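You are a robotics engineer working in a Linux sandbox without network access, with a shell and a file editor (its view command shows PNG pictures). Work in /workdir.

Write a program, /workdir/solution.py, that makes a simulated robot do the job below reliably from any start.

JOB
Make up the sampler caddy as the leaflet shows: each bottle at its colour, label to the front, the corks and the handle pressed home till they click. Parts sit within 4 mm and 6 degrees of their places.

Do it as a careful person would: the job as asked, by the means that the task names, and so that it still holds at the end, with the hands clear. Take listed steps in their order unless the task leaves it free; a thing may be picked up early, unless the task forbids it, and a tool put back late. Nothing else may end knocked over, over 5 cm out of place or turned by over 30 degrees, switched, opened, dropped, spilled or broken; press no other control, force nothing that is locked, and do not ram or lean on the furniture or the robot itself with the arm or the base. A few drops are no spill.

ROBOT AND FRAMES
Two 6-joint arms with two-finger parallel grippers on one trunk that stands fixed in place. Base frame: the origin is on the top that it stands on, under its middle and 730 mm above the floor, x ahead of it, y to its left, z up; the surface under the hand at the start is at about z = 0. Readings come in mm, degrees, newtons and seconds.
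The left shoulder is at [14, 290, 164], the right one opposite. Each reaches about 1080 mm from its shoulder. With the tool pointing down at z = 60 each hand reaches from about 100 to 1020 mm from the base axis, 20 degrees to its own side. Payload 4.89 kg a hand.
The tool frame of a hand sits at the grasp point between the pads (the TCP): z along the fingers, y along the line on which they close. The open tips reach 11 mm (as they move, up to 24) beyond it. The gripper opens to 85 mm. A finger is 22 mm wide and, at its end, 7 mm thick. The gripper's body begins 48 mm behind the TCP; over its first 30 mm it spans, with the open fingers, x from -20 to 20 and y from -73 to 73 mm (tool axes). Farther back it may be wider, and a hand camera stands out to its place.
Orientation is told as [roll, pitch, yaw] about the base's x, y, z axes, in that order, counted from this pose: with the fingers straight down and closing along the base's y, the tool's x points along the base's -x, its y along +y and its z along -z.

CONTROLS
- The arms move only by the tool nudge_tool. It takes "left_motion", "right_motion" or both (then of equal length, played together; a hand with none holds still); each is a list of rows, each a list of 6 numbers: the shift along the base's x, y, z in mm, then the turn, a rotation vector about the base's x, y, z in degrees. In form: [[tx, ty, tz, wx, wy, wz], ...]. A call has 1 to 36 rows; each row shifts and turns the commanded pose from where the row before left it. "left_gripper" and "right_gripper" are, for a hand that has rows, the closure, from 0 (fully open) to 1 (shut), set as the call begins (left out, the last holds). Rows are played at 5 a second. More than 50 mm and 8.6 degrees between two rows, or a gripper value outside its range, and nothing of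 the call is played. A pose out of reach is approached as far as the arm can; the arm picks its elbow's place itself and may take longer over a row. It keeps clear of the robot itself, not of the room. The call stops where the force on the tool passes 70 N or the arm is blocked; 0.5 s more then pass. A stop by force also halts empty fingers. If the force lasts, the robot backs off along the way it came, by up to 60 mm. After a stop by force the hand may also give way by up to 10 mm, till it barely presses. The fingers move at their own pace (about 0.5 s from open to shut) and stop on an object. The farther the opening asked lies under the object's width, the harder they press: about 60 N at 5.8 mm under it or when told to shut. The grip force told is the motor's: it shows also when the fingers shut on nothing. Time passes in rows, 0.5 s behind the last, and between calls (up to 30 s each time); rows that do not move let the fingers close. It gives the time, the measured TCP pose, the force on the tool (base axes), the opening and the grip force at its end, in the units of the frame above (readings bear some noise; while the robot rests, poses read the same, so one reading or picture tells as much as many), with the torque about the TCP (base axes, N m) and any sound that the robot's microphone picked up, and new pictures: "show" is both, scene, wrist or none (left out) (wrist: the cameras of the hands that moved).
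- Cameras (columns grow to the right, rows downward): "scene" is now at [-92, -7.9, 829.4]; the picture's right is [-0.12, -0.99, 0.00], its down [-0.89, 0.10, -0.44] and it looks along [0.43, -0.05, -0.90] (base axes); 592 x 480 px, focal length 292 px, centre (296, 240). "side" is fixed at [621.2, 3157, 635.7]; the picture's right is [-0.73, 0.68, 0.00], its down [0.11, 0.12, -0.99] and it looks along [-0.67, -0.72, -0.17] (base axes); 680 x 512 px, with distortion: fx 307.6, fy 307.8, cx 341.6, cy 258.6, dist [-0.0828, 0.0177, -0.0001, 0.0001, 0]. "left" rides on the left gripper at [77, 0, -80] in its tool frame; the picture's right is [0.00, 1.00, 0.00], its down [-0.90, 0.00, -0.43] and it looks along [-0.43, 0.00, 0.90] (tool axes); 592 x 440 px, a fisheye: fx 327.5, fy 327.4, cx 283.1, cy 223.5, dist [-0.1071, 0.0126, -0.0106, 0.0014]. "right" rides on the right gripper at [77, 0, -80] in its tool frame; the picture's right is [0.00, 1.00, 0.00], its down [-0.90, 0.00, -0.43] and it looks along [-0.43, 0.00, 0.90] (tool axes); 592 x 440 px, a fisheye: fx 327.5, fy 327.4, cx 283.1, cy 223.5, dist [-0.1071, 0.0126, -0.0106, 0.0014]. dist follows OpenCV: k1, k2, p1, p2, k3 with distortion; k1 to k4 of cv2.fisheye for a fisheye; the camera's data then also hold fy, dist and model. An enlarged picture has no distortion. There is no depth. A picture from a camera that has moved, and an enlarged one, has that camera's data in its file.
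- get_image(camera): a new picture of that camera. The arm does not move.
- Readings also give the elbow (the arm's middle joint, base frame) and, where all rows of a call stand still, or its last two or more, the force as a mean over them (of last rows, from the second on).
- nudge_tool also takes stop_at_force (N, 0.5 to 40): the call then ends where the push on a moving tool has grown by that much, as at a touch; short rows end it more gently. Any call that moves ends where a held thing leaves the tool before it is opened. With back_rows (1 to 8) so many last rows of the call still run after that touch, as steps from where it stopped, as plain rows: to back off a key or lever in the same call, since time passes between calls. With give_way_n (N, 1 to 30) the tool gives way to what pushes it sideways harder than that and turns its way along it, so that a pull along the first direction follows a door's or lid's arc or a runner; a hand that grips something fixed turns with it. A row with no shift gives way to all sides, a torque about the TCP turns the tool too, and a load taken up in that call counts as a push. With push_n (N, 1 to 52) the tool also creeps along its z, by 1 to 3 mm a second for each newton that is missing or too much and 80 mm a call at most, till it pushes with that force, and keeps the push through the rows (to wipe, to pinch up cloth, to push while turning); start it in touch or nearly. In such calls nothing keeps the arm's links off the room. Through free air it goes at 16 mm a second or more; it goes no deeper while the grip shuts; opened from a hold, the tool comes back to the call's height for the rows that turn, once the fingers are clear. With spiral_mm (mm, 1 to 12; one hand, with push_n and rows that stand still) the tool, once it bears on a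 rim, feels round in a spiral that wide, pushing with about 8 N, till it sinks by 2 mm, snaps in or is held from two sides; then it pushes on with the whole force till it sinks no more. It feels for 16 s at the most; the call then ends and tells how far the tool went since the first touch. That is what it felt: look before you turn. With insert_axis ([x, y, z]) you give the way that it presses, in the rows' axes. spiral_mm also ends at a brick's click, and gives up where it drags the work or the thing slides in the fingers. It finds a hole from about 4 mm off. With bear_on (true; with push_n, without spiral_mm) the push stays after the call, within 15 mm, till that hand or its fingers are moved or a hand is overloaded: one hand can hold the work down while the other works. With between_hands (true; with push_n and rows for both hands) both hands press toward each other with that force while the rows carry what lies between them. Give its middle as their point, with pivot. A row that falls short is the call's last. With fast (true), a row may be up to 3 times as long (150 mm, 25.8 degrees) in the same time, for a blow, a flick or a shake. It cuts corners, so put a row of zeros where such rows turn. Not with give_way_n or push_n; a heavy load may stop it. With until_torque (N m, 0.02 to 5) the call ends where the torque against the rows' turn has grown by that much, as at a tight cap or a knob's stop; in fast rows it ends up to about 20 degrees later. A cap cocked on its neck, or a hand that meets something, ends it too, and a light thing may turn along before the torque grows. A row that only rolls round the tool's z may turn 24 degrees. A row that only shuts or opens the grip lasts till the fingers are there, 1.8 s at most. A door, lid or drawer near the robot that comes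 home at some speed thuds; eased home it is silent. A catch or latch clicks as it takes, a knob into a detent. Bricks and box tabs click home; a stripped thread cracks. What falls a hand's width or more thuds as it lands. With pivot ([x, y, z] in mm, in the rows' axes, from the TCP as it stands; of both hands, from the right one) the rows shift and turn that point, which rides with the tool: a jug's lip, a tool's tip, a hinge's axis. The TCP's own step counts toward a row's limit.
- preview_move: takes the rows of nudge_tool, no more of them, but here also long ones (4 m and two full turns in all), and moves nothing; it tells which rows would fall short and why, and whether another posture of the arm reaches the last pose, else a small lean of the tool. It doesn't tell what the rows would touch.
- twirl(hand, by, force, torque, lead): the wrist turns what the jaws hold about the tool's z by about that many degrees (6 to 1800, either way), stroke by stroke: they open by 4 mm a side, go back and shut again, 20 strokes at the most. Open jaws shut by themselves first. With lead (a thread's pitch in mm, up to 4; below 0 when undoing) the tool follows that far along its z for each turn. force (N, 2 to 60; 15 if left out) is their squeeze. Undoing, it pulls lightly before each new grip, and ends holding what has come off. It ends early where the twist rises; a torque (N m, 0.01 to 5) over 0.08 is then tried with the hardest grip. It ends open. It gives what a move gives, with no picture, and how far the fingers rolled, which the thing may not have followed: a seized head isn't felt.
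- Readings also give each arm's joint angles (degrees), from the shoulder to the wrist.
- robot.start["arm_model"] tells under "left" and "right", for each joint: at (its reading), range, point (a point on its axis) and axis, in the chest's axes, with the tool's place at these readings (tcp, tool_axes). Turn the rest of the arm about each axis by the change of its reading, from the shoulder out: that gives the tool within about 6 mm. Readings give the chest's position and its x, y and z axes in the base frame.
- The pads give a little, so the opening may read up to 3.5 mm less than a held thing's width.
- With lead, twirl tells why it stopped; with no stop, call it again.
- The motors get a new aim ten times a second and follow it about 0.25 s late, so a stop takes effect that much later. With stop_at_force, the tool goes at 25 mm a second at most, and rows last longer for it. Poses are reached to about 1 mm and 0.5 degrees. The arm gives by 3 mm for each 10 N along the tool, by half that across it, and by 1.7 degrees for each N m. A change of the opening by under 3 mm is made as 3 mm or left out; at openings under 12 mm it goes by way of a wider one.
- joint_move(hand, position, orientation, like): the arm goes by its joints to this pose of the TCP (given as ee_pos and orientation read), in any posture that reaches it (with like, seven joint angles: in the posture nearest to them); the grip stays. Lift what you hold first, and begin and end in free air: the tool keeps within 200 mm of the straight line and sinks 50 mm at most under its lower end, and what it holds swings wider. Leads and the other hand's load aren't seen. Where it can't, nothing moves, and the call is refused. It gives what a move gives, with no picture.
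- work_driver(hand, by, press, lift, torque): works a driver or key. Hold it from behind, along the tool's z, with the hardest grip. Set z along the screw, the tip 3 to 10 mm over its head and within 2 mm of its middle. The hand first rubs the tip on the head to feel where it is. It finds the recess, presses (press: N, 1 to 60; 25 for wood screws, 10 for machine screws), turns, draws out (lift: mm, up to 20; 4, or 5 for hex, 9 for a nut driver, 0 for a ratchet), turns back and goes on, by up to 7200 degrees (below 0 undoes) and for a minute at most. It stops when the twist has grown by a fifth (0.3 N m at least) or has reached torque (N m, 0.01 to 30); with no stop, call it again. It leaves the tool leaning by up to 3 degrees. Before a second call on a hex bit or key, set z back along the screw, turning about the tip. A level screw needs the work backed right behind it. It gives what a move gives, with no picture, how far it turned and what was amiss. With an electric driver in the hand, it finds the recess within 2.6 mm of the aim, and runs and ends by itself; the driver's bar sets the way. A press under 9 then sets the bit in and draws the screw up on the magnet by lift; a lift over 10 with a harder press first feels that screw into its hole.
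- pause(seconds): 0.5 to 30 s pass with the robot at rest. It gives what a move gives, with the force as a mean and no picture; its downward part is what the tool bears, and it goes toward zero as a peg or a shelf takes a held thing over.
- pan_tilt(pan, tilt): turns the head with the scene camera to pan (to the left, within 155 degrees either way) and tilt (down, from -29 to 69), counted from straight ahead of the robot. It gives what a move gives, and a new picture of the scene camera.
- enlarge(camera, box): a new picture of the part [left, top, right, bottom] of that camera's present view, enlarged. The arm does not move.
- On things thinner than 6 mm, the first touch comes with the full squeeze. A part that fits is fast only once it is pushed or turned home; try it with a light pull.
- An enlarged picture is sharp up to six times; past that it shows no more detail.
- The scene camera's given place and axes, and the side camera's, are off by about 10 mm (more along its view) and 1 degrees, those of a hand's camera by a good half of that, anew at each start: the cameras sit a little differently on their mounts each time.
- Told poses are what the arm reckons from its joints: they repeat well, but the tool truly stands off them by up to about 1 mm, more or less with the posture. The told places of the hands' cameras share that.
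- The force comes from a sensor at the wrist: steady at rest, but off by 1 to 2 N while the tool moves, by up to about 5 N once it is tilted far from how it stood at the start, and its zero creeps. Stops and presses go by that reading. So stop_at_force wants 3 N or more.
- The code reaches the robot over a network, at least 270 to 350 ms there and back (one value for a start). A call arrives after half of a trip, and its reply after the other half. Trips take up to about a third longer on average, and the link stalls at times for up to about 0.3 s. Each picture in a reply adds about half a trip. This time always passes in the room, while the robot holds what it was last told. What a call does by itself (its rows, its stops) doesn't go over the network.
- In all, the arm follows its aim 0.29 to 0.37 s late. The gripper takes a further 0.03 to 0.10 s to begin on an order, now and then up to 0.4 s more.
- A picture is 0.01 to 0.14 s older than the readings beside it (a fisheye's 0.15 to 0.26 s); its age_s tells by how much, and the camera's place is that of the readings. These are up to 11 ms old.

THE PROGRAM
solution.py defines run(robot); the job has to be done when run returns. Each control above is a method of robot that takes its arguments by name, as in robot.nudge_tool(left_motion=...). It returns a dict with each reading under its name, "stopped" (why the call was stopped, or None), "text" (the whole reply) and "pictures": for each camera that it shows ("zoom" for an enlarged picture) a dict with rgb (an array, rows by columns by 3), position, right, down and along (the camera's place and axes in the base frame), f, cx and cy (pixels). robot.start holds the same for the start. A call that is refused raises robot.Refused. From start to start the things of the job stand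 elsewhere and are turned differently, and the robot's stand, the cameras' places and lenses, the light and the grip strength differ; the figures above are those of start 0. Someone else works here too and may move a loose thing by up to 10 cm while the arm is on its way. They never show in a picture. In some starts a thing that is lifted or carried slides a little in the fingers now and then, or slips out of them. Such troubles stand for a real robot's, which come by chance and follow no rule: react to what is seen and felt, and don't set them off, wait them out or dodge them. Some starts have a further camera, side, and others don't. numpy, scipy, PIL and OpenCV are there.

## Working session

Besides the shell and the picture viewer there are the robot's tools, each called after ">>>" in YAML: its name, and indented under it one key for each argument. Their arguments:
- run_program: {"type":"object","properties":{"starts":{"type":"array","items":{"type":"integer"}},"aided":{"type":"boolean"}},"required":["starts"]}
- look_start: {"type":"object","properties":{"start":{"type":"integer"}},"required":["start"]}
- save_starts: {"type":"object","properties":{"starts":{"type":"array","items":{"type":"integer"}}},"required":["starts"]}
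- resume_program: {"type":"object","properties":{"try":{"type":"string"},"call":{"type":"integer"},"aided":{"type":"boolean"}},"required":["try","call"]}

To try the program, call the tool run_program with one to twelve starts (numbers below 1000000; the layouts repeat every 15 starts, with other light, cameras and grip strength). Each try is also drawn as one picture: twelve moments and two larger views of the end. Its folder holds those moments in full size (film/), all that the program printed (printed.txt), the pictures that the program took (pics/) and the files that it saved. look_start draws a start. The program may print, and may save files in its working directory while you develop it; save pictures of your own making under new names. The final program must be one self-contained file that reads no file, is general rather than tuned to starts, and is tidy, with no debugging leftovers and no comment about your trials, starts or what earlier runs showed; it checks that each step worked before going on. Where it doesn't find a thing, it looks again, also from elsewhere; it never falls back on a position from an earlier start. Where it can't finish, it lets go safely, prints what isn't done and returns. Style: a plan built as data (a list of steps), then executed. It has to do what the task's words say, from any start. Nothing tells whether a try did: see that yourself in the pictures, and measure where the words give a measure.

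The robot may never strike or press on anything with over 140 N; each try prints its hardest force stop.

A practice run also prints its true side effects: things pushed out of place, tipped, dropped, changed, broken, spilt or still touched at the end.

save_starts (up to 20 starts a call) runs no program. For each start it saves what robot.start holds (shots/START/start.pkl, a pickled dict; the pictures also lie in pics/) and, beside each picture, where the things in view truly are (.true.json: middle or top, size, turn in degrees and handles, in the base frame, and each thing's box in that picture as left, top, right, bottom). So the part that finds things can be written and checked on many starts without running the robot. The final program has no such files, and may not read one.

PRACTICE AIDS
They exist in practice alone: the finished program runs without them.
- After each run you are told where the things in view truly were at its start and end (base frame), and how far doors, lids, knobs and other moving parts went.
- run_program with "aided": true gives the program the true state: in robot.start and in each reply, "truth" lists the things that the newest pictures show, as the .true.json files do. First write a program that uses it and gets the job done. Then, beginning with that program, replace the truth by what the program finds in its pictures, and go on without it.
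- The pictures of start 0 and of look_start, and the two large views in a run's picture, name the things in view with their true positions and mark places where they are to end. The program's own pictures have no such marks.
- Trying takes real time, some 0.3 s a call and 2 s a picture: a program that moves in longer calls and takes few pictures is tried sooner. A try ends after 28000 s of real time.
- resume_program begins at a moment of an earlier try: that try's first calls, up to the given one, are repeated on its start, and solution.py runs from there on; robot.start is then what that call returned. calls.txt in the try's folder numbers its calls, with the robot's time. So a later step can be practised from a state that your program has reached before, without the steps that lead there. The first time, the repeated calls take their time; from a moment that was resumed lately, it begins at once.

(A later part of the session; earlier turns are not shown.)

```bash
cd /workdir && cat src/60_job.py
```

```text
# ---------------------------------------------------------------- the job

CORK_SEAT, HANDLE_SEAT = FLOOR + BOTTLE_HEIGHT - STEM + 1.5, POST + YOKE_THICK - PIN + 1
PLAN = [
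    ("find_caddy",), ("take_stock",), ("read_colours",),
    *[("fit", "divider", x, FLOOR) for x in (-PITCH, 0, PITCH)],
    *[("fit", "bottle", x, FLOOR) for x in CELLS],
    ("fit", "yoke", 0, POST),
    *[(action, "cork", x, CORK_SEAT) for x in CELLS for action in ("fit", "press")],
    ("fit", "handle", 0, HANDLE_SEAT), ("press", "handle", 0, HANDLE_SEAT),
]
TRIES, DETOUR = 10, 14


def backed_off(pose, distance):
    return shifted(pose, -distance * pose[:3, 2])


def awkwardness(tool):
    """A cost for a tool that leans far, or whose fingers do not close level."""
    if tool[2, 2] > -0.4 or abs(tool[2, 1]) > 0.6:
        return np.inf
    return 10 * max(0, 0.75 + tool[2, 2]) + (tool[2, 1] / 0.25) ** 2


def standing_grips(kind):
    width, tips, yaws = kind.grip
    for yaw, pitch in itertools.product(yaws, (0, 15, 25, 35, -15)):
        axes, lean = pointing_down(yaw, pitch), np.sin(np.radians(pitch))
        end = turn(EZ, yaw) @ (-9 * lean, 0, tips + 11 * abs(lean))
        cost = (pitch / 22) ** 2 + (pitch < 0) * 0.5 + (kind is BOTTLE) * ((yaw - 90) / 25) ** 2
        yield cost, frame(end - fingertip(width) * axes[:, 2], axes), width


def fallen_grips(kind):
    for (closing, width, point, beyond), angle, sign in itertools.product(kind.pinches, range(5, 360, 10), (1, -1)):
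        along = turn(closing, angle) @ (EX if closing[2] else EZ)
        axes = np.column_stack([np.cross(sign * closing, along), sign * closing, along])
        yield 0, frame(point + (beyond - fingertip(width)) * along, axes), width


def grips(part):
    """The ways to take a part as it rests: (cost, the tool's pose in the part's frame, the width between the pads)."""
    floor = part.ground()
    for cost, grip, width in (standing_grips if part.stands() else fallen_grips)(part.kind):
        tool = part.pose @ grip
        if awkwardness(tool) < np.inf:
            tips = apply(tool, lattice((-11, 11), (-width / 2 - 14, width / 2 + 14), (fingertip(width),)))
            raised = shifted(tool, (0, 0, max(0, floor - tips[:, 2].min())))
            yield cost + awkwardness(tool), inverse(part.pose) @ raised, width


def open_width(part, width):
    return width + (24 if part.stands() else 14)


class Job(Scene):
    """The steps of the plan. Each checks its own result and raises Fault if it has to be tried again."""

    def __init__(self, robot):
        super().__init__(robot)
        self.failed_grips = []

    def clash(self, tool, opening, part):
        """A cost for the hand coming too near to the table or to other parts."""
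        shape = gripper_shape(opening)
        shape.solid((20, -28, -115), (102, 28, -60))
        shape.solid((-45, -45, -290), (45, 45, -110))
        points = np.vstack([other.points() for other in self.parts if other is not part])
        gap = min(shape.distance(apply(inverse(tool), points)).min(), apply(tool, HAND_CORNERS[4:])[:, 2].min() - BOARD)
        return max(0, 7 - gap) ** 2 / 3 + 10 * (gap <= 0)

    def resting_places(self, part):
        """Poses, each with a cost, in which a part could be left on the bare table; standing is best."""
        if part.kind is HANDLE:
            return [(0, part.home)]
        others = np.vstack([other.points()[:, :2] for other in self.parts if other is not part])
        bases = np.array([hand.base[:2] for hand in self.hands] + [(0, 0)])
        room = 40 + np.abs(part.shape.points[:, :2]).max()
        spots = [spot for spot in self.bare if spot[0] < 400 and np.linalg.norm(bases - spot, axis=1).min() > 170
                 and np.linalg.norm(others - spot, axis=1).min() > room]
        spots.sort(key=lambda spot: np.linalg.norm(spot - (240, 80)))
        stances = [(0, np.eye(4))] + [(10, stance) for stance in part.kind.halfway if not part.stands()]
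        return [(cost, upright(*spot, 0, yaw) @ stance) for spot in spots[:12:3] for yaw in AROUND
                for cost, stance in stances]

    def ways_to(self, goals, hand, part, grip, width):
        """The goals that the hand can bring a part to with this grip, each with a cost."""
        for cost, goal in goals:
            end = goal @ grip
            cost += awkwardness(end) + (part.kind is CORK) * (end[:3, 1] @ self.caddy.pose[:3, 0]) ** 2
            if cost < 50:
                cost += hand.strain(end) + hand.strain(shifted(end, (0, 0, 50)))
            if cost < 50:
                yield cost + self.clash(end, width + 10, part), goal

    def options(self, part, goals):
        """The ways to take a part to one of the goals, the cheapest first: (cost, hand, grip, width, goal)."""
        goals, options = [(cost, goal @ flip) for cost, goal in goals for flip in part.kind.flips], []
        for hand, (cost, grip, width) in itertools.product(self.hands, list(grips(part))):
            tool = part.pose @ grip
            spin = hand.posture(tool)[5]
            cost += hand.handicap + hand.strain(tool) + hand.strain(backed_off(tool, 55))
            cost += 5 * sum(np.less(apart(tool, failed), 25).all() for failed in self.failed_grips)
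            if cost < 50:
                cost += self.clash(tool, open_width(part, width), part) + abs(hand.posture(hand.pose)[5] - spin) / 600
                ways = [(cost + extra + abs(hand.posture(goal @ grip)[5] - spin) / 400, hand, grip, width, goal)
                        for extra, goal in self.ways_to(goals, hand, part, grip, width)]
                options += sorted(ways, key=lambda option: option[0])[:2]
        return sorted(options, key=lambda option: option[0])

    def ranked(self, part, seats):
        """Easy ways straight to a seat; then the hard ones, among those that lead to a place for a new grip."""
        direct = self.options(part, [(0, seat) for seat in seats])
        yield from (option for option in direct if option[0] <= DETOUR)
        detours = self.options(part, [(DETOUR + cost, pose) for cost, pose in self.resting_places(part)])
        yield from sorted((option for option in direct + detours if option[0] > DETOUR), key=lambda option: option[0])

    def choose(self, part, seats):
        """The hand, grip, width and goal that suit the arm best, and that the robot says it can reach."""
        asked = []
        for cost, hand, grip, width, goal in self.ranked(part, seats):
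            if asked.count(hand) < 20:
                asked.append(hand)
                self.use(hand)
                tool, load = part.pose @ grip, apply(inverse(grip), part.shape.points)
                way = hand.route(hand.aim, backed_off(tool, 55))[::3] + [tool] * 2 + hand.route(tool, goal @ grip, load)
                if hand.reaches(way):
                    print('choose', part.name, round(cost, 2), hand.name, width, 'lean %.0f %.0f' % (angle_between(tool[:3, 2], -EZ), angle_between((goal @ grip)[:3, 2], -EZ)), goal[:3, 3])  # dev
                    return hand, grip, width, goal
        raise Fault(f"there is no way to take the {part.name}")

    def give_up_grip(self, part, tool, why):
        self.failed_grips.append(tool)
        self.hand.move(backed_off(self.hand.aim, 40))
        self.lose(part, why)

    def pick(self, part, seats):
        """Take a part, if it can be done so that it goes straight to one of the seats. Gives the goal chosen."""
        hand, grip, width, goal = self.choose(part, seats)
        if not hand.calibrated:
            self.calibrate(hand)
        if not hand.approach(backed_off(part.pose @ grip, 55), open_width(part, width)):
            self.give_up_grip(part, part.pose @ grip, "has something in the way")
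        reach, needed = (6, 0.65) if part.stands() else (3, 0.5 * part.kind.clarity)
        if not self.fit_resting(hand.look(part.points(), 20), part, reach, needed):
            self.lose(part, "is not where it was")
        tool = part.pose @ grip
        if not hand.creep([(backed_off(tool, 10), 5), (tool, 5 if part.stands() else 2), (tool, 5)], 6):
            if apart(hand.pose, tool)[0] > (2 if part.stands() else 8):
                self.give_up_grip(part, tool, "has something in the way")
            hand.rise(1)
        hand.fingers(0)
        if abs(hand.opening - width) > 2.5:
            self.refuted.append((part.name, part.middle()))
            hand.fingers(open_width(part, width))
            self.give_up_grip(part, tool, "was missed by the fingers")
        error = untwist(inverse(hand.pose) @ tool)
        print('  grasp error', error, hand.opening, hand.reply[hand.name + '_grip_force'], hand.force)  # dev
        error[[1, 3] if part.kind is BOTTLE and part.stands() else [1, 3, 5]] = 0
        flip = max(part.kind.flips, key=lambda flip: (goal @ flip)[2, 2])
        part.home, part.width = part.pose @ flip, width
        part.hold(hand, twist(error) @ inverse(grip) @ flip)
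        part.firm = part.pose  # dev
        hand.heard.clear()
        return goal @ flip

    def check_hold(self, part):
        if abs(part.hand.opening - part.width) > 3:
            part.leave(part.world())
            self.lose(part, "has slipped out")

    def release(self, part, pose):
        hand = part.hand
        hand.fingers(part.width + 10)
        part.leave(pose)
        hand.move(backed_off(hand.aim, 45), 20)

    def set_down(self, part):
        """Leave the held part on the table, to be looked at and taken afresh."""
        hand, grip = part.hand, inverse(part.pose)
        ways = sorted(self.ways_to(self.resting_places(part), hand, part, grip, part.width), key=lambda way: way[0])
        goal = next((goal for _, goal in ways[:20] if hand.reaches(hand.route(hand.aim, goal @ grip))), part.home)
        print('  set down', part.name, goal[:3, 3], [round(w[0], 1) for w in ways[:3]])  # dev
        if hand.approach(shifted(goal @ grip, (0, 0, 35)), lift=25):
            self.check_hold(part)
            self.fit_held(hand.look(part.points(), 20), part, True)
            stages = [(25, 4), (6, 4), (-8, 1.5)]
            hand.creep([(shifted(goal, (0, 0, height)) @ inverse(part.pose), step) for height, step in stages], 4)
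        self.check_hold(part)
        print('  down at', row(goal, part.world()), hand.force)  # dev
        if part.world()[2, 3] > goal[2, 3] + 6:
            self.bare = [spot for spot in self.bare if np.linalg.norm(spot - goal[:2, 3]) > 50]
            raise Fault(f"something is in the way where the {part.name} was to be set down")
        self.release(part, part.world())
        part.missing = True

    def carrying(self, part, seat, height):
        """The tool pose that holds the part over its seat with its foot at this height."""
        goal = self.caddy.pose @ seat
        return shifted(goal, (0, 0, height - goal[2, 3])) @ inverse(part.pose)

    def bring(self, part, seat, lift, knocked):
        """Carry the part over the caddy, to where the camera sees both, and check on both."""
        hand = part.hand

        def worth(tool):
            seen = Sight(hand, tool, hand.lens).visible(self.caddy, self.known())[1]
            return min(seen.sum(), 170) - 0.3 * apart(tool, above)[0] - 20 * hand.strain(tool)

        for _ in range(3):
            above = self.carrying(part, seat, hand.clearance)
            offsets = lattice((0, -40, 40), (0, -55, 55), (0,)) @ turn(EZ, heading(above[:3, 0])).T
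            hand.travel_to_any(sorted((shifted(above, offset) for offset in offsets), key=worth, reverse=True), lift=lift)
            self.check_hold(part)
            view, lift = hand.look(np.vstack([self.caddy.points(), part.points()]), 15), 0
            self.fit_held(view, part, knocked)
            if self.track_caddy(view, 8):
                return
            self.caddy.missing = True
            self.regain_caddy()
        raise Fault("the caddy cannot be made out")

    def insert(self, part, seat, spiral):
        """Lower the held part into its seat. True if it comes to bear there and nowhere higher."""
        hand, kind, bottom = part.hand, part.kind, seat[2, 3]
        clear_of_post = shifted(seat, seat[:3, 3] * (-0.035 * (kind is BOTTLE), 0, 0))
        arrived = hand.approach(self.carrying(part, clear_of_post, kind.entry + 14))
        self.check_hold(part)
        cell = apply(self.caddy.pose @ upright(seat[0, 3], 0, 40), lattice((-45, 45), (-30, 30), (0,)))
        view = hand.look(np.vstack([part.points(), cell]), 15)
        self.fit_held(view, part)
        if not arrived or kind in (DIVIDER, BOTTLE) and not self.track_caddy(view, 2):
            return False
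        hand.settle(self.carrying(part, seat, kind.entry + 5))
        heights = [(kind.entry - 6, 1.5), (min(kind.entry - 7, bottom + 5), 5), (bottom - 4, 1.5)]
        hand.creep([(self.carrying(part, seat, height), step) for height, step in heights], 4.5)
        print('  depth %.1f' % (part.world()[2, 3] - bottom), hand.force)  # dev
        self.check_hold(part)
        if abs(part.world()[2, 3] - bottom) > 3:
            self.fit_held(hand.look(np.vstack([part.points(), cell]), 15), part)
        if bottom + 3 < part.world()[2, 3] < kind.entry + 1.5 and spiral:
            hand.push(8, 4, spiral_mm=spiral)
            print('  SPIRAL %.1f' % (part.world()[2, 3] - bottom), hand.force)  # dev
            if bottom + 3 < part.world()[2, 3] < kind.entry - 8:
                hand.creep([(shifted(hand.aim, (0, 0, bottom - 4 - part.world()[2, 3])), 2)], 4.5)
                print('  depth after %.1f' % (part.world()[2, 3] - bottom), hand.force)  # dev
        self.check_hold(part)
        return abs(part.world()[2, 3] - bottom) < 3

    def put(self, part, seat):
        """Seat the held part, let go, and look whether it has stayed."""
        hand, entry = part.hand, part.kind.entry
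        for attempt, spiral in enumerate((0, 0, 0, 2.5, 0) if part.kind is HANDLE else (2.5, 2.5, 4.5)):
            self.bring(part, seat, max(5, entry + 8 - part.world()[2, 3]) if attempt else 25, attempt > 0)
            if self.insert(part, seat, spiral):
                break
        else:
            hand.rise(entry + 8 - part.world()[2, 3])
            raise Fault(f"the {part.name} does not go in")
        self.release(part, self.caddy.pose @ seat)
        part.seat, part.clicked = seat, hand.heard_click()
        view = hand.look(self.caddy.points(), 15)
        self.caddy.missing = not self.track_caddy(view, 3)
        print('  tint %.2f' % tint_shown(view, part, self.known()))  # dev
        if tint_shown(view, part, self.known()) < 0.12:
            part.seat = None
            self.lose(part, "is not seen in its seat")

    def nearest_seat(self, pose, part, slot):
        seats = [slot @ upright(0, 0, 0, spin) for spin in part.kind.symmetry]
        return min(seats, key=lambda seat: apart(pose, self.caddy.pose @ seat)[1])

    def fit(self, name, x, z):
        """Put a part into its slot in the caddy, unless it has dropped right into it."""
        def off_seat(pose):
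            return apart(pose, self.caddy.pose @ self.nearest_seat(pose, part, slot))

        name, slot = self.bottle_for[x] if name == "bottle" else name, upright(x, 0, z)
        self.regain_caddy()
        part = self.fetch(name)
        if part.blank and part.stands():
            self.find_front(part)
        if np.less(off_seat(part.pose), (3, 16 if part.kind is CORK else 5)).all():
            part.seat = self.nearest_seat(part.pose, part, slot)
        else:
            seats = [self.caddy.pose @ slot @ upright(0, 0, 0, spin) for spin in part.kind.symmetry if not part.blank]
            goal = self.pick(part, seats)
            if off_seat(goal)[0] > 20:
                raise Fault(f"the {name} has to be set down and taken afresh")
            self.put(part, self.nearest_seat(goal, part, slot))
        self.mind_shoulders()
        for hand in self.hands:
            hand.clearance = max(hand.clearance, z + part.kind.height + 15)

    def press(self, name, x, z):
        """Push a seated part home with the shut fingers, harder each time, till it clicks."""
        part = next(part for part in self.parts if part.seat is not None and np.allclose(part.seat[:3, 3], (x, 0, z)))
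        if part.clicked:
            return
        self.regain_caddy()
        hand, top = self.hand, apply(part.pose, (0, 0, part.kind.height + fingertip(0)))
        yaws = heading(-hand.pose[:3, 0]) + np.array([0, 90, -90, 180])
        hand.travel_to_any([frame(top + 14 * EZ, pointing_down(yaw)) for yaw in yaws], 0)
        tool = frame(top, hand.aim[:3, :3])
        hand.heard.clear()
        touched = not hand.creep([(shifted(tool, (0, 0, 5)), 4), (shifted(tool, (0, 0, -6)), 2)], 4)
        print('  touch %.1f' % (hand.pose[2, 3] - top[2]), hand.heard)  # dev
        for force in (22, 38, 52, 52):
            if touched and not hand.heard_click():
                hand.push(force, 4)
                print('  push', force, '%.1f' % (hand.pose[2, 3] - top[2]), hand.heard)  # dev
        hand.move(shifted(tool, (0, 0, 20)), 10)
        part.clicked = hand.heard_click()
        if not part.clicked:
            self.caddy.missing = True
            raise Fault(f"the {name} did not click")

    def empty_hand(self):
        part = self.hand and self.hand.load
        if part:
            self.hand.fingers(0)
            with contextlib.suppress(Fault):
                self.check_hold(part)
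            if not part.missing:
                self.set_down(part)

    def perform(self, step):
        for _ in range(TRIES):
            try:
                self.empty_hand()
                getattr(self, step[0])(*step[1:])
                return True
            except (Fault, self.robot.Refused) as fault:
                print(f"{describe(step)}: {fault}")
        return False

    def withdraw(self):
        """Let go of what is still held, as low as it gets, and take the hands away."""
        for hand in self.hands:
            with contextlib.suppress(Fault, self.robot.Refused):
                if hand.load:
                    self.use(hand)
                    self.empty_hand()
            with contextlib.suppress(Fault, self.robot.Refused):
                if hand.load:
                    hand.creep([(shifted(hand.aim, (0, 0, -hand.load.points()[:, 2].min() - 8)), 4)], 4)
                    self.release(hand.load, hand.load.world())
                if hand is self.hand:
                    self.park(hand)


def describe(step):
    return step[0].replace("_", " ") + (f" the {step[1]} at {step[2]:.0f} mm" if step[1:] else "")


def run(robot):
    job = Job(robot)
    done = len(list(itertools.takewhile(job.perform, PLAN)))
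    job.withdraw()
    print("Not done: " + "; ".join(map(describe, PLAN[done:])) if PLAN[done:] else "The caddy is made up.")
```

```bash
cd /workdir && cat src/55_scene.py
```

```text
# ---------------------------------------------------------------- what is where

TABLE = ((0, -560), (620, 560))
SURVEY = [  # the camera's aim on the table, its distance, the tool's yaw and pitch
    ((270, 130), 440, 0, 30), ((280, 290), 420, 55, -3), ((280, 290), 400, 130, -3), ((330, -60), 440, -20, 10),
    ((320, -270), 400, -90, 0), ((320, -330), 380, -30, 0), ((320, -330), 380, -130, 0)]
CALIBRATION = [(-130, 230, (0, 10, 20)), (-45, 310, (25, 15, 35)), (40, 220, (-10, 5, 20)), (125, 250, (15, 0, 30))]
PRINTED, SURE, UNSURE = 0.2, 0.62, 0.4


def camera_at(target, distance, yaw, pitch):
    """The tool pose at which the camera looks at target from that distance."""
    axes = pointing_down(yaw, pitch)
    return frame(target - axes @ (CAMERA[:3, 3] + distance * CAMERA[:3, 2]), axes)


class Scene:
    """Finds the parts with the hands' cameras and keeps track of them. One hand works at a time."""

    def __init__(self, robot):
        self.robot, self.hands, self.hand = robot, [Hand(robot, "left"), Hand(robot, "right")], None
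        self.parts, self.caddy, self.bottle_for = [], None, {}
        self.overview, self.surveys, self.bare, self.refuted = [], 0, [], []

    def known(self):
        return [part for part in self.parts if not (part.missing or part.seat is not None and self.caddy.missing)]

    def park(self, hand):
        hand.travel(hand.pose_at(np.array([-5.0 * hand.side, 385, 600, 0, 0, 0])))

    def use(self, hand):
        if self.hand is not hand:
            self.park(self.hands[hand is self.hands[0]])
            self.hand = hand

    def free_opening(self):
        return FULL_OPENING if self.hand.load is None else None

    def survey(self):
        """Whole pictures of the table, from other sides each time."""
        self.use(self.hands[0])
        views, swing = [], (0, 25, -25)[self.surveys % 3]
        self.surveys += 1
        for spot, distance, yaw, pitch in SURVEY:
            poses = [camera_at(np.r_[spot, 0], distance, yaw + change, pitch) for change in (swing, 0, -swing - 15)]
            poses = [shifted(pose, (0, 0, max(0, self.hand.safe_height(pose) - pose[2, 3]))) for pose in poses]
            with contextlib.suppress(Fault):
                self.hand.travel_to_any([pose for pose in poses if self.hand.strain(pose) < 5], self.free_opening())
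                views.append(self.hand.look())
        if not views:
            raise Fault("the table cannot be looked at")
        return views

    def look_from_best(self, middle, distance, worth, points=None):
        """A picture of a spot from the reachable tool pose that is worth most."""
        self.use(self.hands[0])
        hand, options = self.hand, []
        for extra, yaw, pitch in itertools.product((0, 70, 140), AROUND, (-20, -5, 10, 25, 40)):
            pose = camera_at(middle, distance + extra, yaw, pitch)
            if pose[2, 3] >= hand.safe_height(pose) and hand.strain(pose) < 8:
                way = np.abs(hand.posture(pose) - hand.posture(hand.pose)) @ (6, 1, 1, 2, 2, 2) / 1000
                options.append((hand.strain(pose) + way - worth(pose), pose))
        hand.travel_to_any([pose for _, pose in sorted(options, key=lambda pair: pair[0])[:12]], self.free_opening())
        return hand.look(points, 20)

    def look_round(self, middle, distance, points, count=3):
        """Pictures of a spot, from well apart."""
        views = []

        def worth(pose):
            ray = (pose @ CAMERA)[:3, 3] - middle
            novelty = min([40] + [angle_between(ray, view.camera()[:3, 3] - middle) for view in views])
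            return novelty / 5 - abs(angle_between(ray, EZ) - 22) / 12 - np.linalg.norm(ray) / 150

        for _ in range(count):
            views.append(self.look_from_best(middle, distance, worth, points))
        return views

    def doubts(self, part):
        return sum(name == part.name and np.linalg.norm(at - part.middle()) < 10 for name, at in self.refuted)

    def likeliest(self, found, count):
        """Of (merit, part) pairs, the best parts that stand in the place neither of a known one nor of each other."""
        chosen = []
        for merit, part in sorted(found, key=lambda pair: -pair[0] * 0.5 ** self.doubts(pair[1])):
            twins = [other for other in self.known() + chosen if other.name == part.name and other.hand is None]
            gaps = [np.linalg.norm(part.middle() - twin.middle()) - (27 if part.sunk else 15) for twin in twins]
            if merit > 0.03 and min(gaps, default=1) > 0 and len(chosen) < count:
                print('   spot', part.name, '%.3f' % merit, part.middle(), part.pose[2, 2:], note_error(part))  # dev
                chosen.append(part)
        return chosen

    def spot(self, top, name, count):
        """The parts of this name that a top view suggests, standing as they were laid out; the likeliest first."""
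        found = []
        for score, pose in top.candidates(name, 4 * max(count, KIT[name][1]) + 4):
            part = Part(name, pose)
            spin = 160 / np.abs(part.shape.points - part.kind.middle).max()
            search(top.views, part, [3, 3, 0, 0, 0, spin], self.known(), 1.0)
            refine(top.views, [part], [(part, part.pose, [2, 2, 0.3, 0.05, 0.05, spin])], self.known(), (1.2, 0.7))
            found.append((score * support(top.views, part, self.known(), (0, 1), 1.0), part))
        return self.likeliest(found, count)

    def hunt(self, views, name, bounds, parts, count):
        """The likeliest among these parts and others of the name that lie anyhow within the bounds."""
        hunt, spin = Hunt(views, name), 120 / KIT[name][0].lever
        if name != "caddy":
            parts = parts + [Part(name, pose) for pose in hunt.candidates(*bounds, 8 * count)]
        for part in parts:
            refine(views, [part], [(part, part.pose, [2, 2, 2, spin, spin, spin])], self.known(), (2, 1.2, 0.7, 0.4))
            part.rest(part.pose)
        scores = hunt.scores(np.array([part.pose[:3, :3] for part in parts]).reshape(-1, 3, 3),
                             np.array([part.middle() for part in parts]).reshape(-1, 3))
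        merits = [score * weakest_side(views, part, self.known()) for score, part in zip(scores, parts)]
        return self.likeliest(zip(merits, parts), count)

    def suspects(self, name, near):
        """What may be the part, round where it was and then all over the table."""
        for local in (True, False)[near is None:]:
            views = self.look_round(np.r_[near, 20], 350, None, 5) if local else self.survey()
            bounds = (near - 210, near + 210) if local else TABLE
            yield from self.hunt(views, name, bounds, self.spot(TopView(views, *bounds), name, 2), 3)

    def inspect(self, suspect):
        """Measure a suspect's whole pose from close by. Gives how sure a find it is, and the part."""
        views, at = self.look_round(suspect.middle(), 230, suspect.points()), suspect.middle()
        search(views, suspect, [4, 4, 4, 1, 1, 4], self.known())
        part, = self.hunt(views, suspect.name, (at[:2] - 12, at[:2] + 12), [suspect], 1) or [suspect]
        quality = weakest_side(views, part, self.known()) / part.kind.clarity * 0.85 ** self.doubts(part)
        note_fit('inspect', views[-1], part, quality, self)  # dev
        if quality < SURE:
            self.refuted.append((part.name, at))
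        return quality, part

    def seek(self, name, near):
        """Find a part, at best for sure."""
        finds = [(UNSURE, None)]
        for suspect in self.suspects(name, near):
            finds.append(self.inspect(suspect))
            if finds[-1][0] >= SURE:
                break
        part = max(finds, key=lambda find: find[0])[1]
        if part is None:
            raise Fault(f"the {name} cannot be found")
        return part

    def fetch(self, name):
        """A loose part of this name, its place known."""
        loose = [part for part in self.parts if part.name == name and part.seat is None]
        missing = [part for part in loose if part.missing]
        if loose and not missing:
            return loose[0]
        found = self.seek(name, missing[0].middle()[:2] if missing else None)
        self.parts = [found] + [part for part in self.parts if part not in missing[:1]]
        self.mind_shoulders()
        return found

    def lose(self, part, why):
        part.missing = True
        raise Fault(f"the {part.name} {why}")

    def find_front(self, part):
        """Turn a part's pose so that its printed side is in front. Gives a close picture of that side."""
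        def odds(side):
            detail, view = max(((print_detail(view, part, side, self.known()), view) for view in self.overview),
                               key=lambda pair: pair[0])
            faces_robot = (part.pose @ upright(0, 0, 0, side))[0, 1]
            return print_contrast(view, part, side) if detail > 0.2 else PRINTED * (0.7 + 0.3 * faces_robot)

        def worth(pose):
            return 30 * min(print_detail(Sight(self.hand, pose, self.hand.lens), part, side, self.known()), 0.45)

        print('   odds', part.name, np.array([odds(side) for side in part.kind.sides]))  # dev
        for side in sorted(part.kind.sides, key=odds, reverse=True):
            view = self.look_from_best(part.middle(), 240, worth, part.points())
            if not self.fit_resting(view, part, 5, 0.5):
                self.lose(part, "is not where it was")
            print('   side', side, '%.2f %.2f' % (print_detail(view, part, side, self.known()), print_contrast(view, part, side)))  # dev
            if print_detail(view, part, side, self.known()) > 0.3 and print_contrast(view, part, side) > PRINTED:
                part.pose, part.blank = part.pose @ upright(0, 0, 0, side), False
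                note_fit('front', view, part, 0, self)  # dev
                return view
        self.lose(part, "shows no print")

    def calibrate(self, hand):
        """Measure how the camera sits on the hand, from pictures of the caddy at several turns of the wrist."""
        self.use(hand)
        caddy, views = self.caddy, []
        middle = apply(caddy.pose, (0, 0, 60))
        azimuth, before = hand.posture(camera_at(middle, 250, 0, 0))[0], caddy.pose
        for spin, distance, pitches in CALIBRATION:
            poses = [camera_at(middle, distance + extra, azimuth + spin, pitch) for extra in (0, 60) for pitch in pitches]
            poses = [pose for pose in poses if pose[2, 3] > hand.safe_height(pose) - 25]
            with contextlib.suppress(Fault):
                hand.travel_to_any(sorted(poses, key=lambda pose: round(min(hand.strain(pose), 99))), FULL_OPENING)
                views.append(hand.look(caddy.points(), 25))
        caddy.pose = on_table(caddy.pose)
        freedom = [(caddy, caddy.pose, [8, 8, 0.2, 0.05, 0.05, 2]), (hand.mount, np.eye(4), [5, 5, 5, 0.6, 0.6, 0.6])]
        freedom += [(view.slack, np.eye(4), [0.3, 0.3, 0.3, 0.05, 0.05, 0.05]) for view in views]
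        refine(views, [caddy], freedom, self.known(), (7, 5, 4, 3, 2, 1, 0.5, 0.3, 0.2))
        print('mount', untwist(hand.mount.pose), np.array([support([v], caddy, self.known(), (0, 1)) for v in views]))  # dev
        if len(views) < 3 or min(support([view], caddy, self.known(), (0, 1)) for view in views) < 0.55:
            hand.mount.pose, caddy.pose = np.eye(4), before
            hand.handicap *= 3
            self.lose(caddy, "does not look the same from all sides")
        hand.calibrated, hand.white = True, white_of(views)
        self.overview += views
        self.follow_caddy()

    def find_caddy(self):
        self.parts, self.overview = [], self.survey()
        self.parts = self.spot(TopView(self.overview, *TABLE), "caddy", 1)
        if not self.parts:
            raise Fault("the caddy cannot be found")
        self.caddy = self.parts[0]
        self.calibrate(self.hand)

    def read_colours(self):
        """Find the caddy's front, and match the bottles to the fields of its strip in the order of their hues."""
        self.regain_caddy()
        hues = [hue(shade) for shade in chroma(print_colours(self.find_front(self.caddy), self.caddy, 0))]
        bottles = sorted((name for name in KIT if KIT[name][0] is BOTTLE), key=lambda name: hue(KIT[name][3]))
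        self.bottle_for = {CELLS[k]: name for k, name in zip(np.argsort(hues), bottles)}
        print('   hues', np.array(hues), self.bottle_for)  # dev

    def take_stock(self):
        top = TopView([view for view in self.overview if view.lens.fisheye is not None], *TABLE)
        self.bare = top.bare_spots()
        for name, (kind, count, *_) in KIT.items():
            if kind is not CADDY:
                self.parts += self.spot(top, name, count)
        places = np.array([part.pose[:2, 3] for part in self.parts])
        across = np.linalg.svd(places - places.mean(0))[2][1]
        for hand in self.hands:
            hand.room = upright(*places.mean(0), 0, wrap(heading(across), 180))
        self.mind_shoulders()
        print('   room', self.hand.room[:2, 3], heading(self.hand.room[:, 0]), self.hands[0].swing_limit)  # dev

    def mind_shoulders(self):
        for hand in self.hands:
            hand.keep_clear_of(np.vstack([part.points() for part in self.parts]))

    def regain_caddy(self):
        """If the caddy has gone missing, find it again, with all that is in it."""
        if not self.caddy.missing:
            return
        before, hand = self.caddy.pose, self.hand
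        self.caddy = self.fetch("caddy")
        reversed_ = self.caddy.pose[:3, 0] @ before[:3, 0] < 0
        self.caddy.pose = on_table(self.caddy.pose) @ upright(0, 0, 0, 180 * reversed_)
        self.follow_caddy()
        if self.bottle_for:
            self.find_front(self.caddy)
            self.follow_caddy()
        self.use(hand)

    def follow_caddy(self):
        for part in self.parts:
            if part.seat is not None:
                part.pose = self.caddy.pose @ part.seat

    def best_fit(self, view, part, poses, sigma, axes, spreads=(0.8, 0.4, 0.25)):
        """Leave a part at that one of these poses which the picture bears out best; the first has a head start."""
        fits = []
        for pose in poses:
            part.pose = pose
            refine([view], [part], [(part, pose, sigma)], self.known(), spreads)
            fits.append((support([view], part, self.known(), axes), part.pose))
        quality, part.pose = fits[int(np.argmax([fit[0] + 0.1 * (k == 0) for k, fit in enumerate(fits)]))]
        if len(poses) > 2: print('     fits', ' '.join('%02d' % (100 * f[0]) for f in fits))  # dev
        return quality

    def fit_resting(self, view, part, reach, needed):
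        """Correct a resting part's place by up to reach. False if the picture does not show it there."""
        before, spin = part.pose, 0 if part.kind is CORK and part.stands() else reach * 0.6
        search([view], part, [reach, reach, 0, 0, 0, spin], self.known())
        freedom = [(part, part.pose, [3, 3, 0.1, 0.03, 0.03, 0.01 + spin]),
                   (view.slack, np.eye(4), [0.05, 0.05, 0.4, 0.02, 0.02, 0.02])]
        refine([view], [part], freedom, self.known())
        quality = support([view], part, self.known())
        note_fit('rest', view, part, quality, self, before)  # dev
        if quality < needed:
            part.pose = before
        return quality >= needed

    def track_caddy(self, view, reach):
        """Keep to the caddy's pose unless the picture shows that it has moved. False if it is not seen nearby."""
        caddy, before = self.caddy, self.caddy.pose
        search([view], caddy, [reach, reach, 0, 0, 0, reach * 0.6], self.known())
        self.best_fit(view, caddy, [before, caddy.pose], [0.6, 0.6, 0.1, 0.03, 0.03, 0.4], (0, 1), (1.2, 0.6, 0.3, 0.2))
        self.follow_caddy()
        yokes = [part for part in self.parts if part.kind is YOKE and part.seat is not None]
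        quality = max([support([view], caddy, self.known())]
                      + [support([view], yoke, self.known(), tolerance=1) for yoke in yokes])
        note_fit('track', view, caddy, quality, self, before)  # dev
        if quality < 0.6:
            caddy.pose = before
            self.follow_caddy()
        return quality >= 0.6

    def fit_held(self, view, part, knocked=False):
        """Keep to the pose that a part was taken in, unless the picture shows that it has slid or turned."""
        before, hand = part.pose, part.hand
        sigma = [0.35, 0.5, 0.35, 0.7, 0.3, 1]
        if part.kind is BOTTLE and part.stands() and not part.blank:
            part.hold(hand, part.pose @ upright(0, 0, 0, bottle_spin(view, part)))
        if part.kind is HANDLE:
            legs = [apply(part.world(), [(x, -22, PIN), (x, 22, PIN)]) for x in (-PIN_X, PIN_X)]
            close = hand.look(max(legs, key=lambda leg: leg[0] @ hand.pose[:3, 0]), 10)
            rolls = [before @ part.pivot @ twist([0, 0, 0, roll, 0, 0]) @ inverse(part.pivot)
                     for roll in sorted(range(-12, 13), key=abs)]
            self.best_fit(close, part, rolls, [0.35, 0.5, 0.35, 0.5, 0.3, 0.5], (3,))
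            note_fit('roll', close, part, 0, self, before)  # dev
            sigma[3] = 0.3
        drops = [shifted(part.pose, -drop * view.tool[2, :3]) for drop in np.arange(0, 25, 1.5)]
        quality = self.best_fit(view, part, drops, sigma, (0, 2, 4))
        part.hold(hand, part.pose)
        if knocked or quality < 0.45:
            poses = [part.pose]
            for start in (before, part.pose):
                part.pose = start
                search([view], part, [5, 0.6, 5, 1, 12, 2], self.known())
                refine([view], [part], [(part, part.pose, [2, 0.4, 2, 0.5, 2, 1])], self.known())
                poses.append(part.pose)
            quality = self.best_fit(view, part, poses, sigma, (0, 2, 4))
            part.hold(hand, part.pose)
        note_fit('held', view, part, quality, self, before)  # dev
```

```bash
cd /workdir && cat src/30_parts.py devhooks.py x_quiet.py x_fumble.py build.py pf.sh ed.py
```

```text
# ---------------------------------------------------------------- the parts (origin under the middle, front to -y)

PITCH, FLOOR, WALL, POST, PIN_X = 47.1, 8.0, 44.8, 112.0, 100.65
BOTTLE_HEIGHT, SHOULDER, YOKE_THICK, STEM, PIN, BOARD = 135.0, 88.0, 5.8, 14.7, 19.5, 8.0
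CELLS = [k * PITCH for k in (-1.5, -0.5, 0.5, 1.5)]


def caddy_shape():
    shape = Shape(6)
    length, width, inner, gap, groove, depth = 109.5, 29.95, 91.8, 21.4, 3.12, 3.4
    for k in (-1, 1):
        shape.path([(k * length, -width, POST), (k * length, width, POST),
                    (k * inner, width, POST), (k * inner, -width, POST)], closed=True)
        shape.ring((k * PIN_X, 0, POST), 4.63, count=12)
        shape.solid((k * inner, -width, 0), (k * length, width, POST))
        shape.solid((-inner, k * (gap + depth), 0), (inner, k * width, WALL))
        shape.line((k * length, -width, 3), (k * length, width, 3))
        shape.line((-length, k * width, 3), (length, k * width, 3))
        shape.line((k * inner, -gap, FLOOR), (k * inner, gap, FLOOR))
        shape.line((-inner, k * width, WALL), (inner, k * width, WALL))
        for j in (-1, 1):
            shape.line((k * length, j * width, 3), (k * length, j * width, POST))
            shape.line((k * inner, j * width, WALL), (k * inner, j * width, POST))
        ends = [-inner, -PITCH - groove, -PITCH + groove, -groove, groove, PITCH - groove, PITCH + groove, inner]
        for a, b in zip(ends[::2], ends[1::2]):
            shape.line((a, k * gap, WALL), (b, k * gap, WALL))
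            shape.line((a, k * gap, FLOOR), (b, k * gap, FLOOR))
            shape.solid((a, k * gap, 0), (b, k * width, WALL))
        for x in (-PITCH, 0, PITCH):
            shape.path([(x - groove, k * gap, WALL), (x - groove, k * (gap + depth), WALL),
                        (x + groove, k * (gap + depth), WALL), (x + groove, k * gap, WALL)])
    shape.solid((-inner, -width, 0), (inner, width, FLOOR))
    return shape


def divider_shape():
    shape = Shape(6, 1)
    shape.box((-2.43, -23.6, 1.5), (2.43, 23.6, 58.5), 0.3)
    for k in (-1, 1):
        shape.line((-2.2, k * 22.3, 58.5), (2.2, k * 22.3, 58.5), facing=(0, k, 0))
    shape.solid((-2.4, -23.5, 3), (2.4, 23.5, 58.4))
    return shape


def bottle_shape():
    shape = Shape(6, fringe=6)
    shape.box((-17.4, -17.4, 6), (17.4, 17.4, SHOULDER), 2, above=20)
    shape.box((-20.1, -20.1, 0), (20.1, 20.1, 90), 4.5, above=20)
    shape.solid((-16.9, -16.9, 6), (16.9, 16.9, 87.5))
    shape.rod((0, 0, 103), (0, 0, 133), 10.5, solid=False)
    shape.ring((0, 0, BOTTLE_HEIGHT + 0.2), 8.45, count=16)
    shape.ring((0, 0, BOTTLE_HEIGHT + 0.2), 9.0, count=16)
    shape.spacing = 3
    for x in (-15, 15):
        shape.line((x, -20.4, 41.4), (x, -20.4, 83.2), facing=-EY)
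    for z in (41.4, 46.3, 74.3, 83.2):
        shape.line((-15, -20.4, z), (15, -20.4, z), facing=-EY)
    return shape


def yoke_shape():
    shape = Shape(8)
    shape.box((-109.5, -21, 0), (109.5, 21, YOKE_THICK), 0.3)
    shape.solid((-109.5, -21, 0), (109.5, 21, YOKE_THICK))
    for x in CELLS:
        shape.ring((x, 0, YOKE_THICK), 12.25)
    for k in (-1, 1):
        shape.ring((k * PIN_X, 0, YOKE_THICK), 5.5, count=12)
    return shape


def cork_shape():
    shape = Shape(4)
    shape.ring((0, 0, 27), 13.4, count=24)
    shape.ring((0, 0, 26), 14.4, count=24)
    shape.ring((0, 0, STEM), 14.4, count=24)
    shape.rod((0, 0, STEM), (0, 0, 26), 14.4)
    shape.rod((0, 0, 2), (0, 0, STEM), 7)
    return shape


def handle_shape():
    shape, height, bend = Shape(6), 94.5, 16
    shape.rod((-41, 0, height), (41, 0, height), 9.9)
    for k in (-1, 1):
        shape.ring((k * 45.15, 0, height), 7.4, axis=EX, count=12)
        shape.rod((k * 47, 0, height), (k * (PIN_X - bend), 0, height), 3.85)
        arc = [(k * (PIN_X - bend + bend * np.sin(a)), 0, height - bend + bend * np.cos(a))
               for a in np.linspace(0, np.pi / 2, 5)]
        for a, b in zip(arc, arc[1:]):
            shape.rod(a, b, 3.85)
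        shape.rod((k * PIN_X, 0, PIN + 8), (k * PIN_X, 0, height - bend), 3.85)
        shape.rod((k * PIN_X, 0, 4), (k * PIN_X, 0, PIN), 3.9)
        shape.rod((k * PIN_X, 0, PIN), (k * PIN_X, 0, PIN + 4.8), 7.95)
        shape.ring((k * PIN_X, 0, PIN + 4.8), 7.95, count=40)
    return shape


def lattice(xs, ys, zs):
    return np.array(list(itertools.product(xs, ys, zs)), float)


def rolled(axis, angle, height):
    """A stance: turned about the middle of the foot, which ends up at this height."""
    return frame((0, 0, height), turn(axis, angle))


@dataclass(eq=False)
class Kind:
    """What all parts of one kind share, in a part's own frame."""
    shape: Shape
    height: float
    cores: np.ndarray         # points that show its colour
    laid_out: float = 0.0     # the height of its foot in its rack or on its board
    racked: float = 0.0       # how much of it its rack hides
    clarity: float = 1.0      # how well its edges show
    prints: tuple = ()        # patches of its front, each in another colour than the next
    sides: tuple = ()         # turns that bring another side, alike but for the print, to the front
    symmetry: tuple = (0,)    # turns that leave it the same
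    reversible: bool = False  # whether it is the same upside down
    entry: float = 0.0        # the height over the table at which it enters its seat
    grip: tuple = ()          # standing: its width, the height of the finger tips, the tool's yaws
    pinches: tuple = ()       # fallen: the closing line, its width, a point and how far the tips go beyond that
    halfway: tuple = ()       # stances in which it can be left on its way to standing

    def __post_init__(self):
        self.middle = np.array([0, 0, self.height / 2])
        self.lever = np.linalg.norm(self.shape.points - self.middle, axis=1).max()
        self.flips = [np.eye(4), rolled(EX, 180, self.height)][:1 + self.reversible]


AROUND = tuple(range(0, 360, 30))
CADDY = Kind(caddy_shape(), POST, lattice((-104, -97, 97, 104), (-25.5, 25.5), (POST,)), sides=(0, 180),
             prints=[lattice((x - 12, x + 12), (-30,), (19, 24, 29)) for x in CELLS])
DIVIDER = Kind(divider_shape(), 58.0, lattice((0,), (-18, 0, 18), (55,)), laid_out=BOARD, racked=16.0,
               symmetry=(0, 180), reversible=True, entry=WALL, grip=(5.0, 45.0, (90, -90)),
               pinches=[(EX, 5.0, (0, 0, 29), -13), (EY, 48.0, (0, 0, 15), 12), (EY, 48.0, (0, 0, 43), 12),
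                        (EZ, 58.0, (0, -12, 29), 12), (EZ, 58.0, (0, 12, 29), 12)],
               halfway=[rolled(EX, angle, 24) for angle in (-90, 90)])
BOTTLE = Kind(bottle_shape(), BOTTLE_HEIGHT, lattice((-13, 13), (-13, -6, 6, 13), (82,)), laid_out=BOARD,
              clarity=0.7, sides=(0, 90, 180, 270), entry=66.0, grip=(21.0, 107.0, (90, 70, 110, 45, 135)),
              prints=[lattice((-10, 0, 10), (-20.4,), (78, 79.5)), lattice((-11, 11), (-20.4,), (57, 63, 69)),
                      lattice((-2, 0, 2), (-20.4,), (60, 62, 64))],
              pinches=[(axis, 40.2, (0, 0, z), 12) for axis in (EX, EY) for z in (65, 45)])
YOKE = Kind(yoke_shape(), YOKE_THICK, lattice((-90, -PITCH, 0, PITCH, 90), (-14, 0, 14), (YOKE_THICK,)), laid_out=16.0,
            symmetry=(0, 180), reversible=True, entry=FLOOR + BOTTLE_HEIGHT, grip=(42.0, -3.0, (0, 180)),
            pinches=[(EY, 42.0, (0, 0, 3), 6)])
CORK = Kind(cork_shape(), 27.0, lattice((-7, 7), (-7, 7), (24,)), laid_out=9.3, racked=STEM - 0.5,
            symmetry=AROUND, entry=FLOOR + BOTTLE_HEIGHT, grip=(28.6, STEM + 1.5, AROUND),
            pinches=[(turn(EZ, spin) @ EX, 28.6, (0, 0, 24), 6) for spin in range(0, 180, 15)],
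            halfway=[rolled(turn(EZ, spin) @ EX, 90, 14.4) for spin in AROUND])
HANDLE = Kind(handle_shape(), 104.5, lattice((-38, -19, 0, 19, 38), (0,), (90.5, 98.5)), laid_out=8.5, racked=PIN - 0.5,
              symmetry=(0, 180), entry=POST + YOKE_THICK, grip=(19.8, 82.5, (0, 180)),
              pinches=[(EY, 19.8, (0, 0, 94.5), 12), (EX, 7.7, (-PIN_X, 0, 62), 10), (EX, 7.7, (PIN_X, 0, 62), 10)])

# name: kind, count, palest and deepest shade as (red - green, yellow - blue) in log units against the table
KIT = {
    "caddy": (CADDY, 1, (-0.2, -0.55), (-0.9, -1.42)),
    "yoke": (YOKE, 1, (0.14, 0.85), (0.19, 1.5)),
    "handle": (HANDLE, 1, (0.2, 0.19), (0.48, 0.66)),
    "lemon bottle": (BOTTLE, 1, (0.01, 0.2), (0.03, 0.9)),
    "pistachio bottle": (BOTTLE, 1, (-0.05, 0.11), (-0.16, 0.33)),
    "aniseed bottle": (BOTTLE, 1, (-0.12, -0.12), (-0.65, -0.58)),
    "melon bottle": (BOTTLE, 1, (0.22, 0.32), (0.5, 0.98)),
    "cork": (CORK, 4, (0.15, 0.12), (0.4, 0.48)),
    "divider": (DIVIDER, 3, (0.12, 0.27), (0.29, 0.6)),
}


class Part(Body):
    """A part at rest (fits turn it about level axes), held, or in its seat (a pose in the caddy's frame)."""

    def __init__(self, name, pose):
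        self.name, self.kind = name, KIT[name][0]
        super().__init__(self.kind.shape)
        self.seat, self.home, self.width, self.missing, self.clicked = None, pose, 0.0, False, False
        self.blank = bool(self.kind.sides)
        self.rest(pose)

    def rest(self, pose):
        """Take on this pose, the right way up, and level if it is nearly so."""
        kind = self.kind
        pose = max((pose @ flip for flip in kind.flips), key=lambda flipped: flipped[2, 2])
        level = turn(EZ, heading(pose[:3, 0]))
        if angle_between(pose[:3, 2], EZ) < 150 / kind.lever:
            pose = frame(apply(pose, kind.middle) - kind.middle, level)
        self.pose, self.pivot = pose, frame(kind.middle, pose[:3, :3].T @ level)
        self.sunk = kind.racked * (self.stands() and abs(pose[2, 3] - kind.laid_out) < 2.5)

    def hold(self, hand, pose):
        """From now on the pose counts from this hand's tool frame, and fits turn it about the pads' middle."""
        self.hand, self.pose, self.pivot, self.sunk = hand, pose, inverse(pose) @ frame((0, 0, 12)), 0.0
        hand.load = self

    def leave(self, pose):
        self.hand.load = None
        self.hand, self.pose, self.pivot = None, pose, np.eye(4)

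    def world(self):
        return self.pose if self.hand is None else self.hand.pose @ self.pose

    def points(self):
        return apply(self.world(), self.shape.points)

    def middle(self):
        return apply(self.world(), self.kind.middle)

    def ground(self):
        """How low the fingers may go beside it."""
        return min(self.pose[2, 3], BOARD) + 0.8 if self.stands() else self.points()[:, 2].min()

    def stands(self):
        return self.world()[2, 2] > 0.9


# dev hooks
import pickle, time
np.set_printoptions(precision=2, suppress=True, linewidth=200)
LOG = dict(views=[], fits=[], truth={})
TRUTH = {}
NAMES = {'sampler caddy': 'caddy', 'caddy divider': 'divider', 'neck yoke': 'yoke', 'wood topped cork': 'cork', 'caddy handle': 'handle',
         'lemon sampler bottle': 'lemon bottle', 'melon sampler bottle': 'melon bottle', 'pistachio sampler bottle': 'pistachio bottle', 'aniseed sampler bottle': 'aniseed bottle'}
def kind_of(name):
    return dict(caddy=CADDY, divider=DIVIDER, yoke=YOKE, cork=CORK, handle=HANDLE, bottle=BOTTLE)[name.split()[-1]]
def things(truth):
    if truth is None: return []
    if isinstance(truth, dict): truth = truth.get('things', sum([v if isinstance(v, list) else v.get('things', []) for v in truth.values() if isinstance(v, (list, dict))], []))
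    return [t for t in truth if t['name'] in NAMES]
def note_call(hand, chunk, options):
    r = hand.reply
    extra = {k: v for k, v in r.items() if k not in ('text', 'pictures', 'truth', 'stopped', 'clock') and not k.startswith(('left', 'right', 'chest', 'head', 'stop', 'hardest'))}
    touch = 'changed by as much' in (r['stopped'] or '')
    if extra or not touch and (r['stopped'] or apart(hand.pose, chunk[-1])[0] > 3 and 'push_n' not in options):
        print('   [%.0f]' % r['clock'], hand.name, 'at', hand.pose[:3, 3], 'off', row(hand.pose, chunk[-1]), 'f', hand.force, 'w', hand.opening, (r['stopped'] or '')[:160], extra)
    LOG['clock'] = r['clock']; LOG.setdefault('calls', []).append({k: v for k, v in r.items() if k not in ('pictures', 'truth', 'text')})
def note_view(view, reply):
    pic = reply['pictures'].get('zoom') or reply['pictures'][view.hand.name]
    view.index = len(LOG['views']); view.truth = things(reply.get('truth'))
    LOG['views'].append(dict(pic={**pic, 'rgb': cv2.imencode('.jpg', pic['rgb'], [cv2.IMWRITE_JPEG_QUALITY, 97, cv2.IMWRITE_JPEG_SAMPLING_FACTOR, cv2.IMWRITE_JPEG_SAMPLING_FACTOR_444])[1]}, tool=view.tool, w=view.hand.opening, hand=view.hand.name, mount=view.mount.pose.copy(), truth=view.truth, clock=LOG.get('clock')))
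    for t in view.truth:
        seen = TRUTH.setdefault('seen', [])
        if np.linalg.norm(view.tool[:3, 3] - t['centre']) > 90 or view.hand.opening > 44:
            if not any(u['name'] == t['name'] and np.linalg.norm(np.subtract(u['centre'], t['centre'])) < 4 and abs(wrap(u['yaw'] - t['yaw'])) < 5 for u in seen):
                seen.append(t)
                if view.index > 6 and not (abs(t['centre'][1] + 60) < 170 and t['tilt'] < 3 and NAMES[t['name']] != 'caddy'): print('     NEW PLACE', t['name'], t['centre'], t['yaw'], 'tilt', t['tilt'])
    TRUTH['last'] = view.truth
    TRUTH.setdefault('all', []).extend(view.truth)
def nearest_truth(part, truth):
    middle = apply(part.world(), (0, 0, part.kind.height / 2))
    c = [t for t in truth if NAMES[t['name']] == part.name]
    return min(c, key=lambda t: np.linalg.norm(middle - t['centre'])) if c else None
def note_fit(tag, view, part, quality, job, before=None):
    t = nearest_truth(part, view.truth); w = part.world(); s = ''
    if t:
        s = 'vs truth %s yaw %.1f tilt %s' % (apply(w, (0, 0, part.kind.height / 2)) - t['centre'], wrap(heading(w[:, 0]) - t['yaw'], 360 if part.kind in (BOTTLE, CADDY) else 180), t['tilt'])
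    if t and tag == 'held':
        e = apply(part.hand.pose @ part.firm, (0, 0, part.kind.height / 2)) - t['centre']
        if np.abs(e).max() > 1.8: s += ' SLIDE %s' % -e
    print('  [%.0f] v%d %s %s q=%.2f' % (LOG.get('clock', 0), view.index, tag, part.name, quality), w[:3, 3], '' if before is None else 'moved %s' % part.away_from(before), s)
    LOG['fits'].append(dict(view=view.index, tag=tag, name=part.name, pose=part.pose.copy(), held=part.hand is not None, q=quality, before=before, firm=getattr(part, 'firm', None), slack=view.slack.pose.copy(),
                            others=[(p.name, p.pose.copy(), p.hand is not None) for p in job.known() if p is not part]))
def note_error(part):
    t = nearest_truth(part, TRUTH.get('all', [])[-120:])
    return '' if t is None else 'vs truth %s' % (part.middle() - t['centre'])
def note_end():
    pickle.dump(LOG, open('log.pkl', 'wb'))
_run = run
def run(robot):
    try: _run(robot)
    finally: note_end()

_run2 = run
def run(robot):
    import builtins; P = builtins.print; lines = []
    builtins.print = lambda *a: lines.append(' '.join(map(str, a)))
    try: _run2(robot)
    finally:
        builtins.print = P; open('full.txt', 'w').write('\n'.join(lines))
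        for l in lines:
            if l.startswith(('fit', 'press', 'find', 'take', 'read', 'Not', 'The')): P(l[:130])

# practice only: let go of some parts after the lift to exercise the recovery
_pick = Job.pick
def pick(self, part, seats):
    goal = _pick(self, part, seats)
    if not hasattr(self, 'rng'):
        self.rng = np.random.default_rng(int(abs(self.caddy.pose[0, 3]) * 1000)); self.fumbled = []
    key = part.name.split()[-1]
    if part.stands() and self.fumbled.count(key) < dict(divider=2, bottle=1, cork=1, yoke=0, handle=0)[key] and self.rng.random() < 0.7:
        self.fumbled.append(key); hand, rng = part.hand, self.rng
        hand.rise(rng.uniform(70, 130))
        if key == 'cork': hand.move(shifted(hand.aim, np.r_[rng.normal(0, 15, 2), 0]))
        hand.move(hand.aim @ twist(rng.normal(0, 1, 6) * [1, .5, 0, 1, 2, 1] * (3 if key == 'bottle' else 1)))
        hand.fingers(part.width + 10); hand.rise(30)
        print('FUMBLE', part.name)
        raise Fault('fumbled')
    return goal
Job.pick = pick
_run2 = run
def run(robot):
    import builtins; P = builtins.print; lines = []
    builtins.print = lambda *a: lines.append(' '.join(map(str, a)))
    try: _run2(robot)
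    finally:
        builtins.print = P; open('full.txt', 'w').write('\n'.join(lines)); P(lines[-1][:200])
import glob,sys
final='final' in sys.argv
text=''.join(open(f).read() for f in sorted(glob.glob('/workdir/src/*.py')))
if final: text=''.join(l for l in text.splitlines(True) if not l.rstrip().endswith('# dev'))
else: text+=open('/workdir/devhooks.py').read()+''.join(open(f).read() for f in sys.argv[1:])
open('/workdir/solution.py','w').write(text); compile(text,'solution.py','exec'); print(len(text.splitlines()),'lines')
#!/bin/bash
# pf.sh RUN FROM_PATTERN NLINES [width]
awk -v p="$2" '$0~p{f=1} f' runs/$1/full.txt | grep -v 'NEW PLACE\|     fits\|PREVIEW\|   spot' | sed 's/stopped in row/row/; s/; the commanded pose is now the measured one//; s/it sank and bears again, or is held from two sides/SANK/; s/  */ /g; s/vs truth/vt/' | head -$3 | cut -c1-${4:-150}
def sub(p,*pairs):
    p='/workdir/'+p; s=open(p).read()
    for a,b in pairs:
        assert s.count(a)==1,(p,a,s.count(a)); s=s.replace(a,b)
    open(p,'w').write(s)
def cut(p,a,b,new):
    p='/workdir/'+p; s=open(p).read(); i=s.index(a); j=s.index(b,i) if b else len(s); open(p,'w').write(s[:i]+new+s[j:])
```

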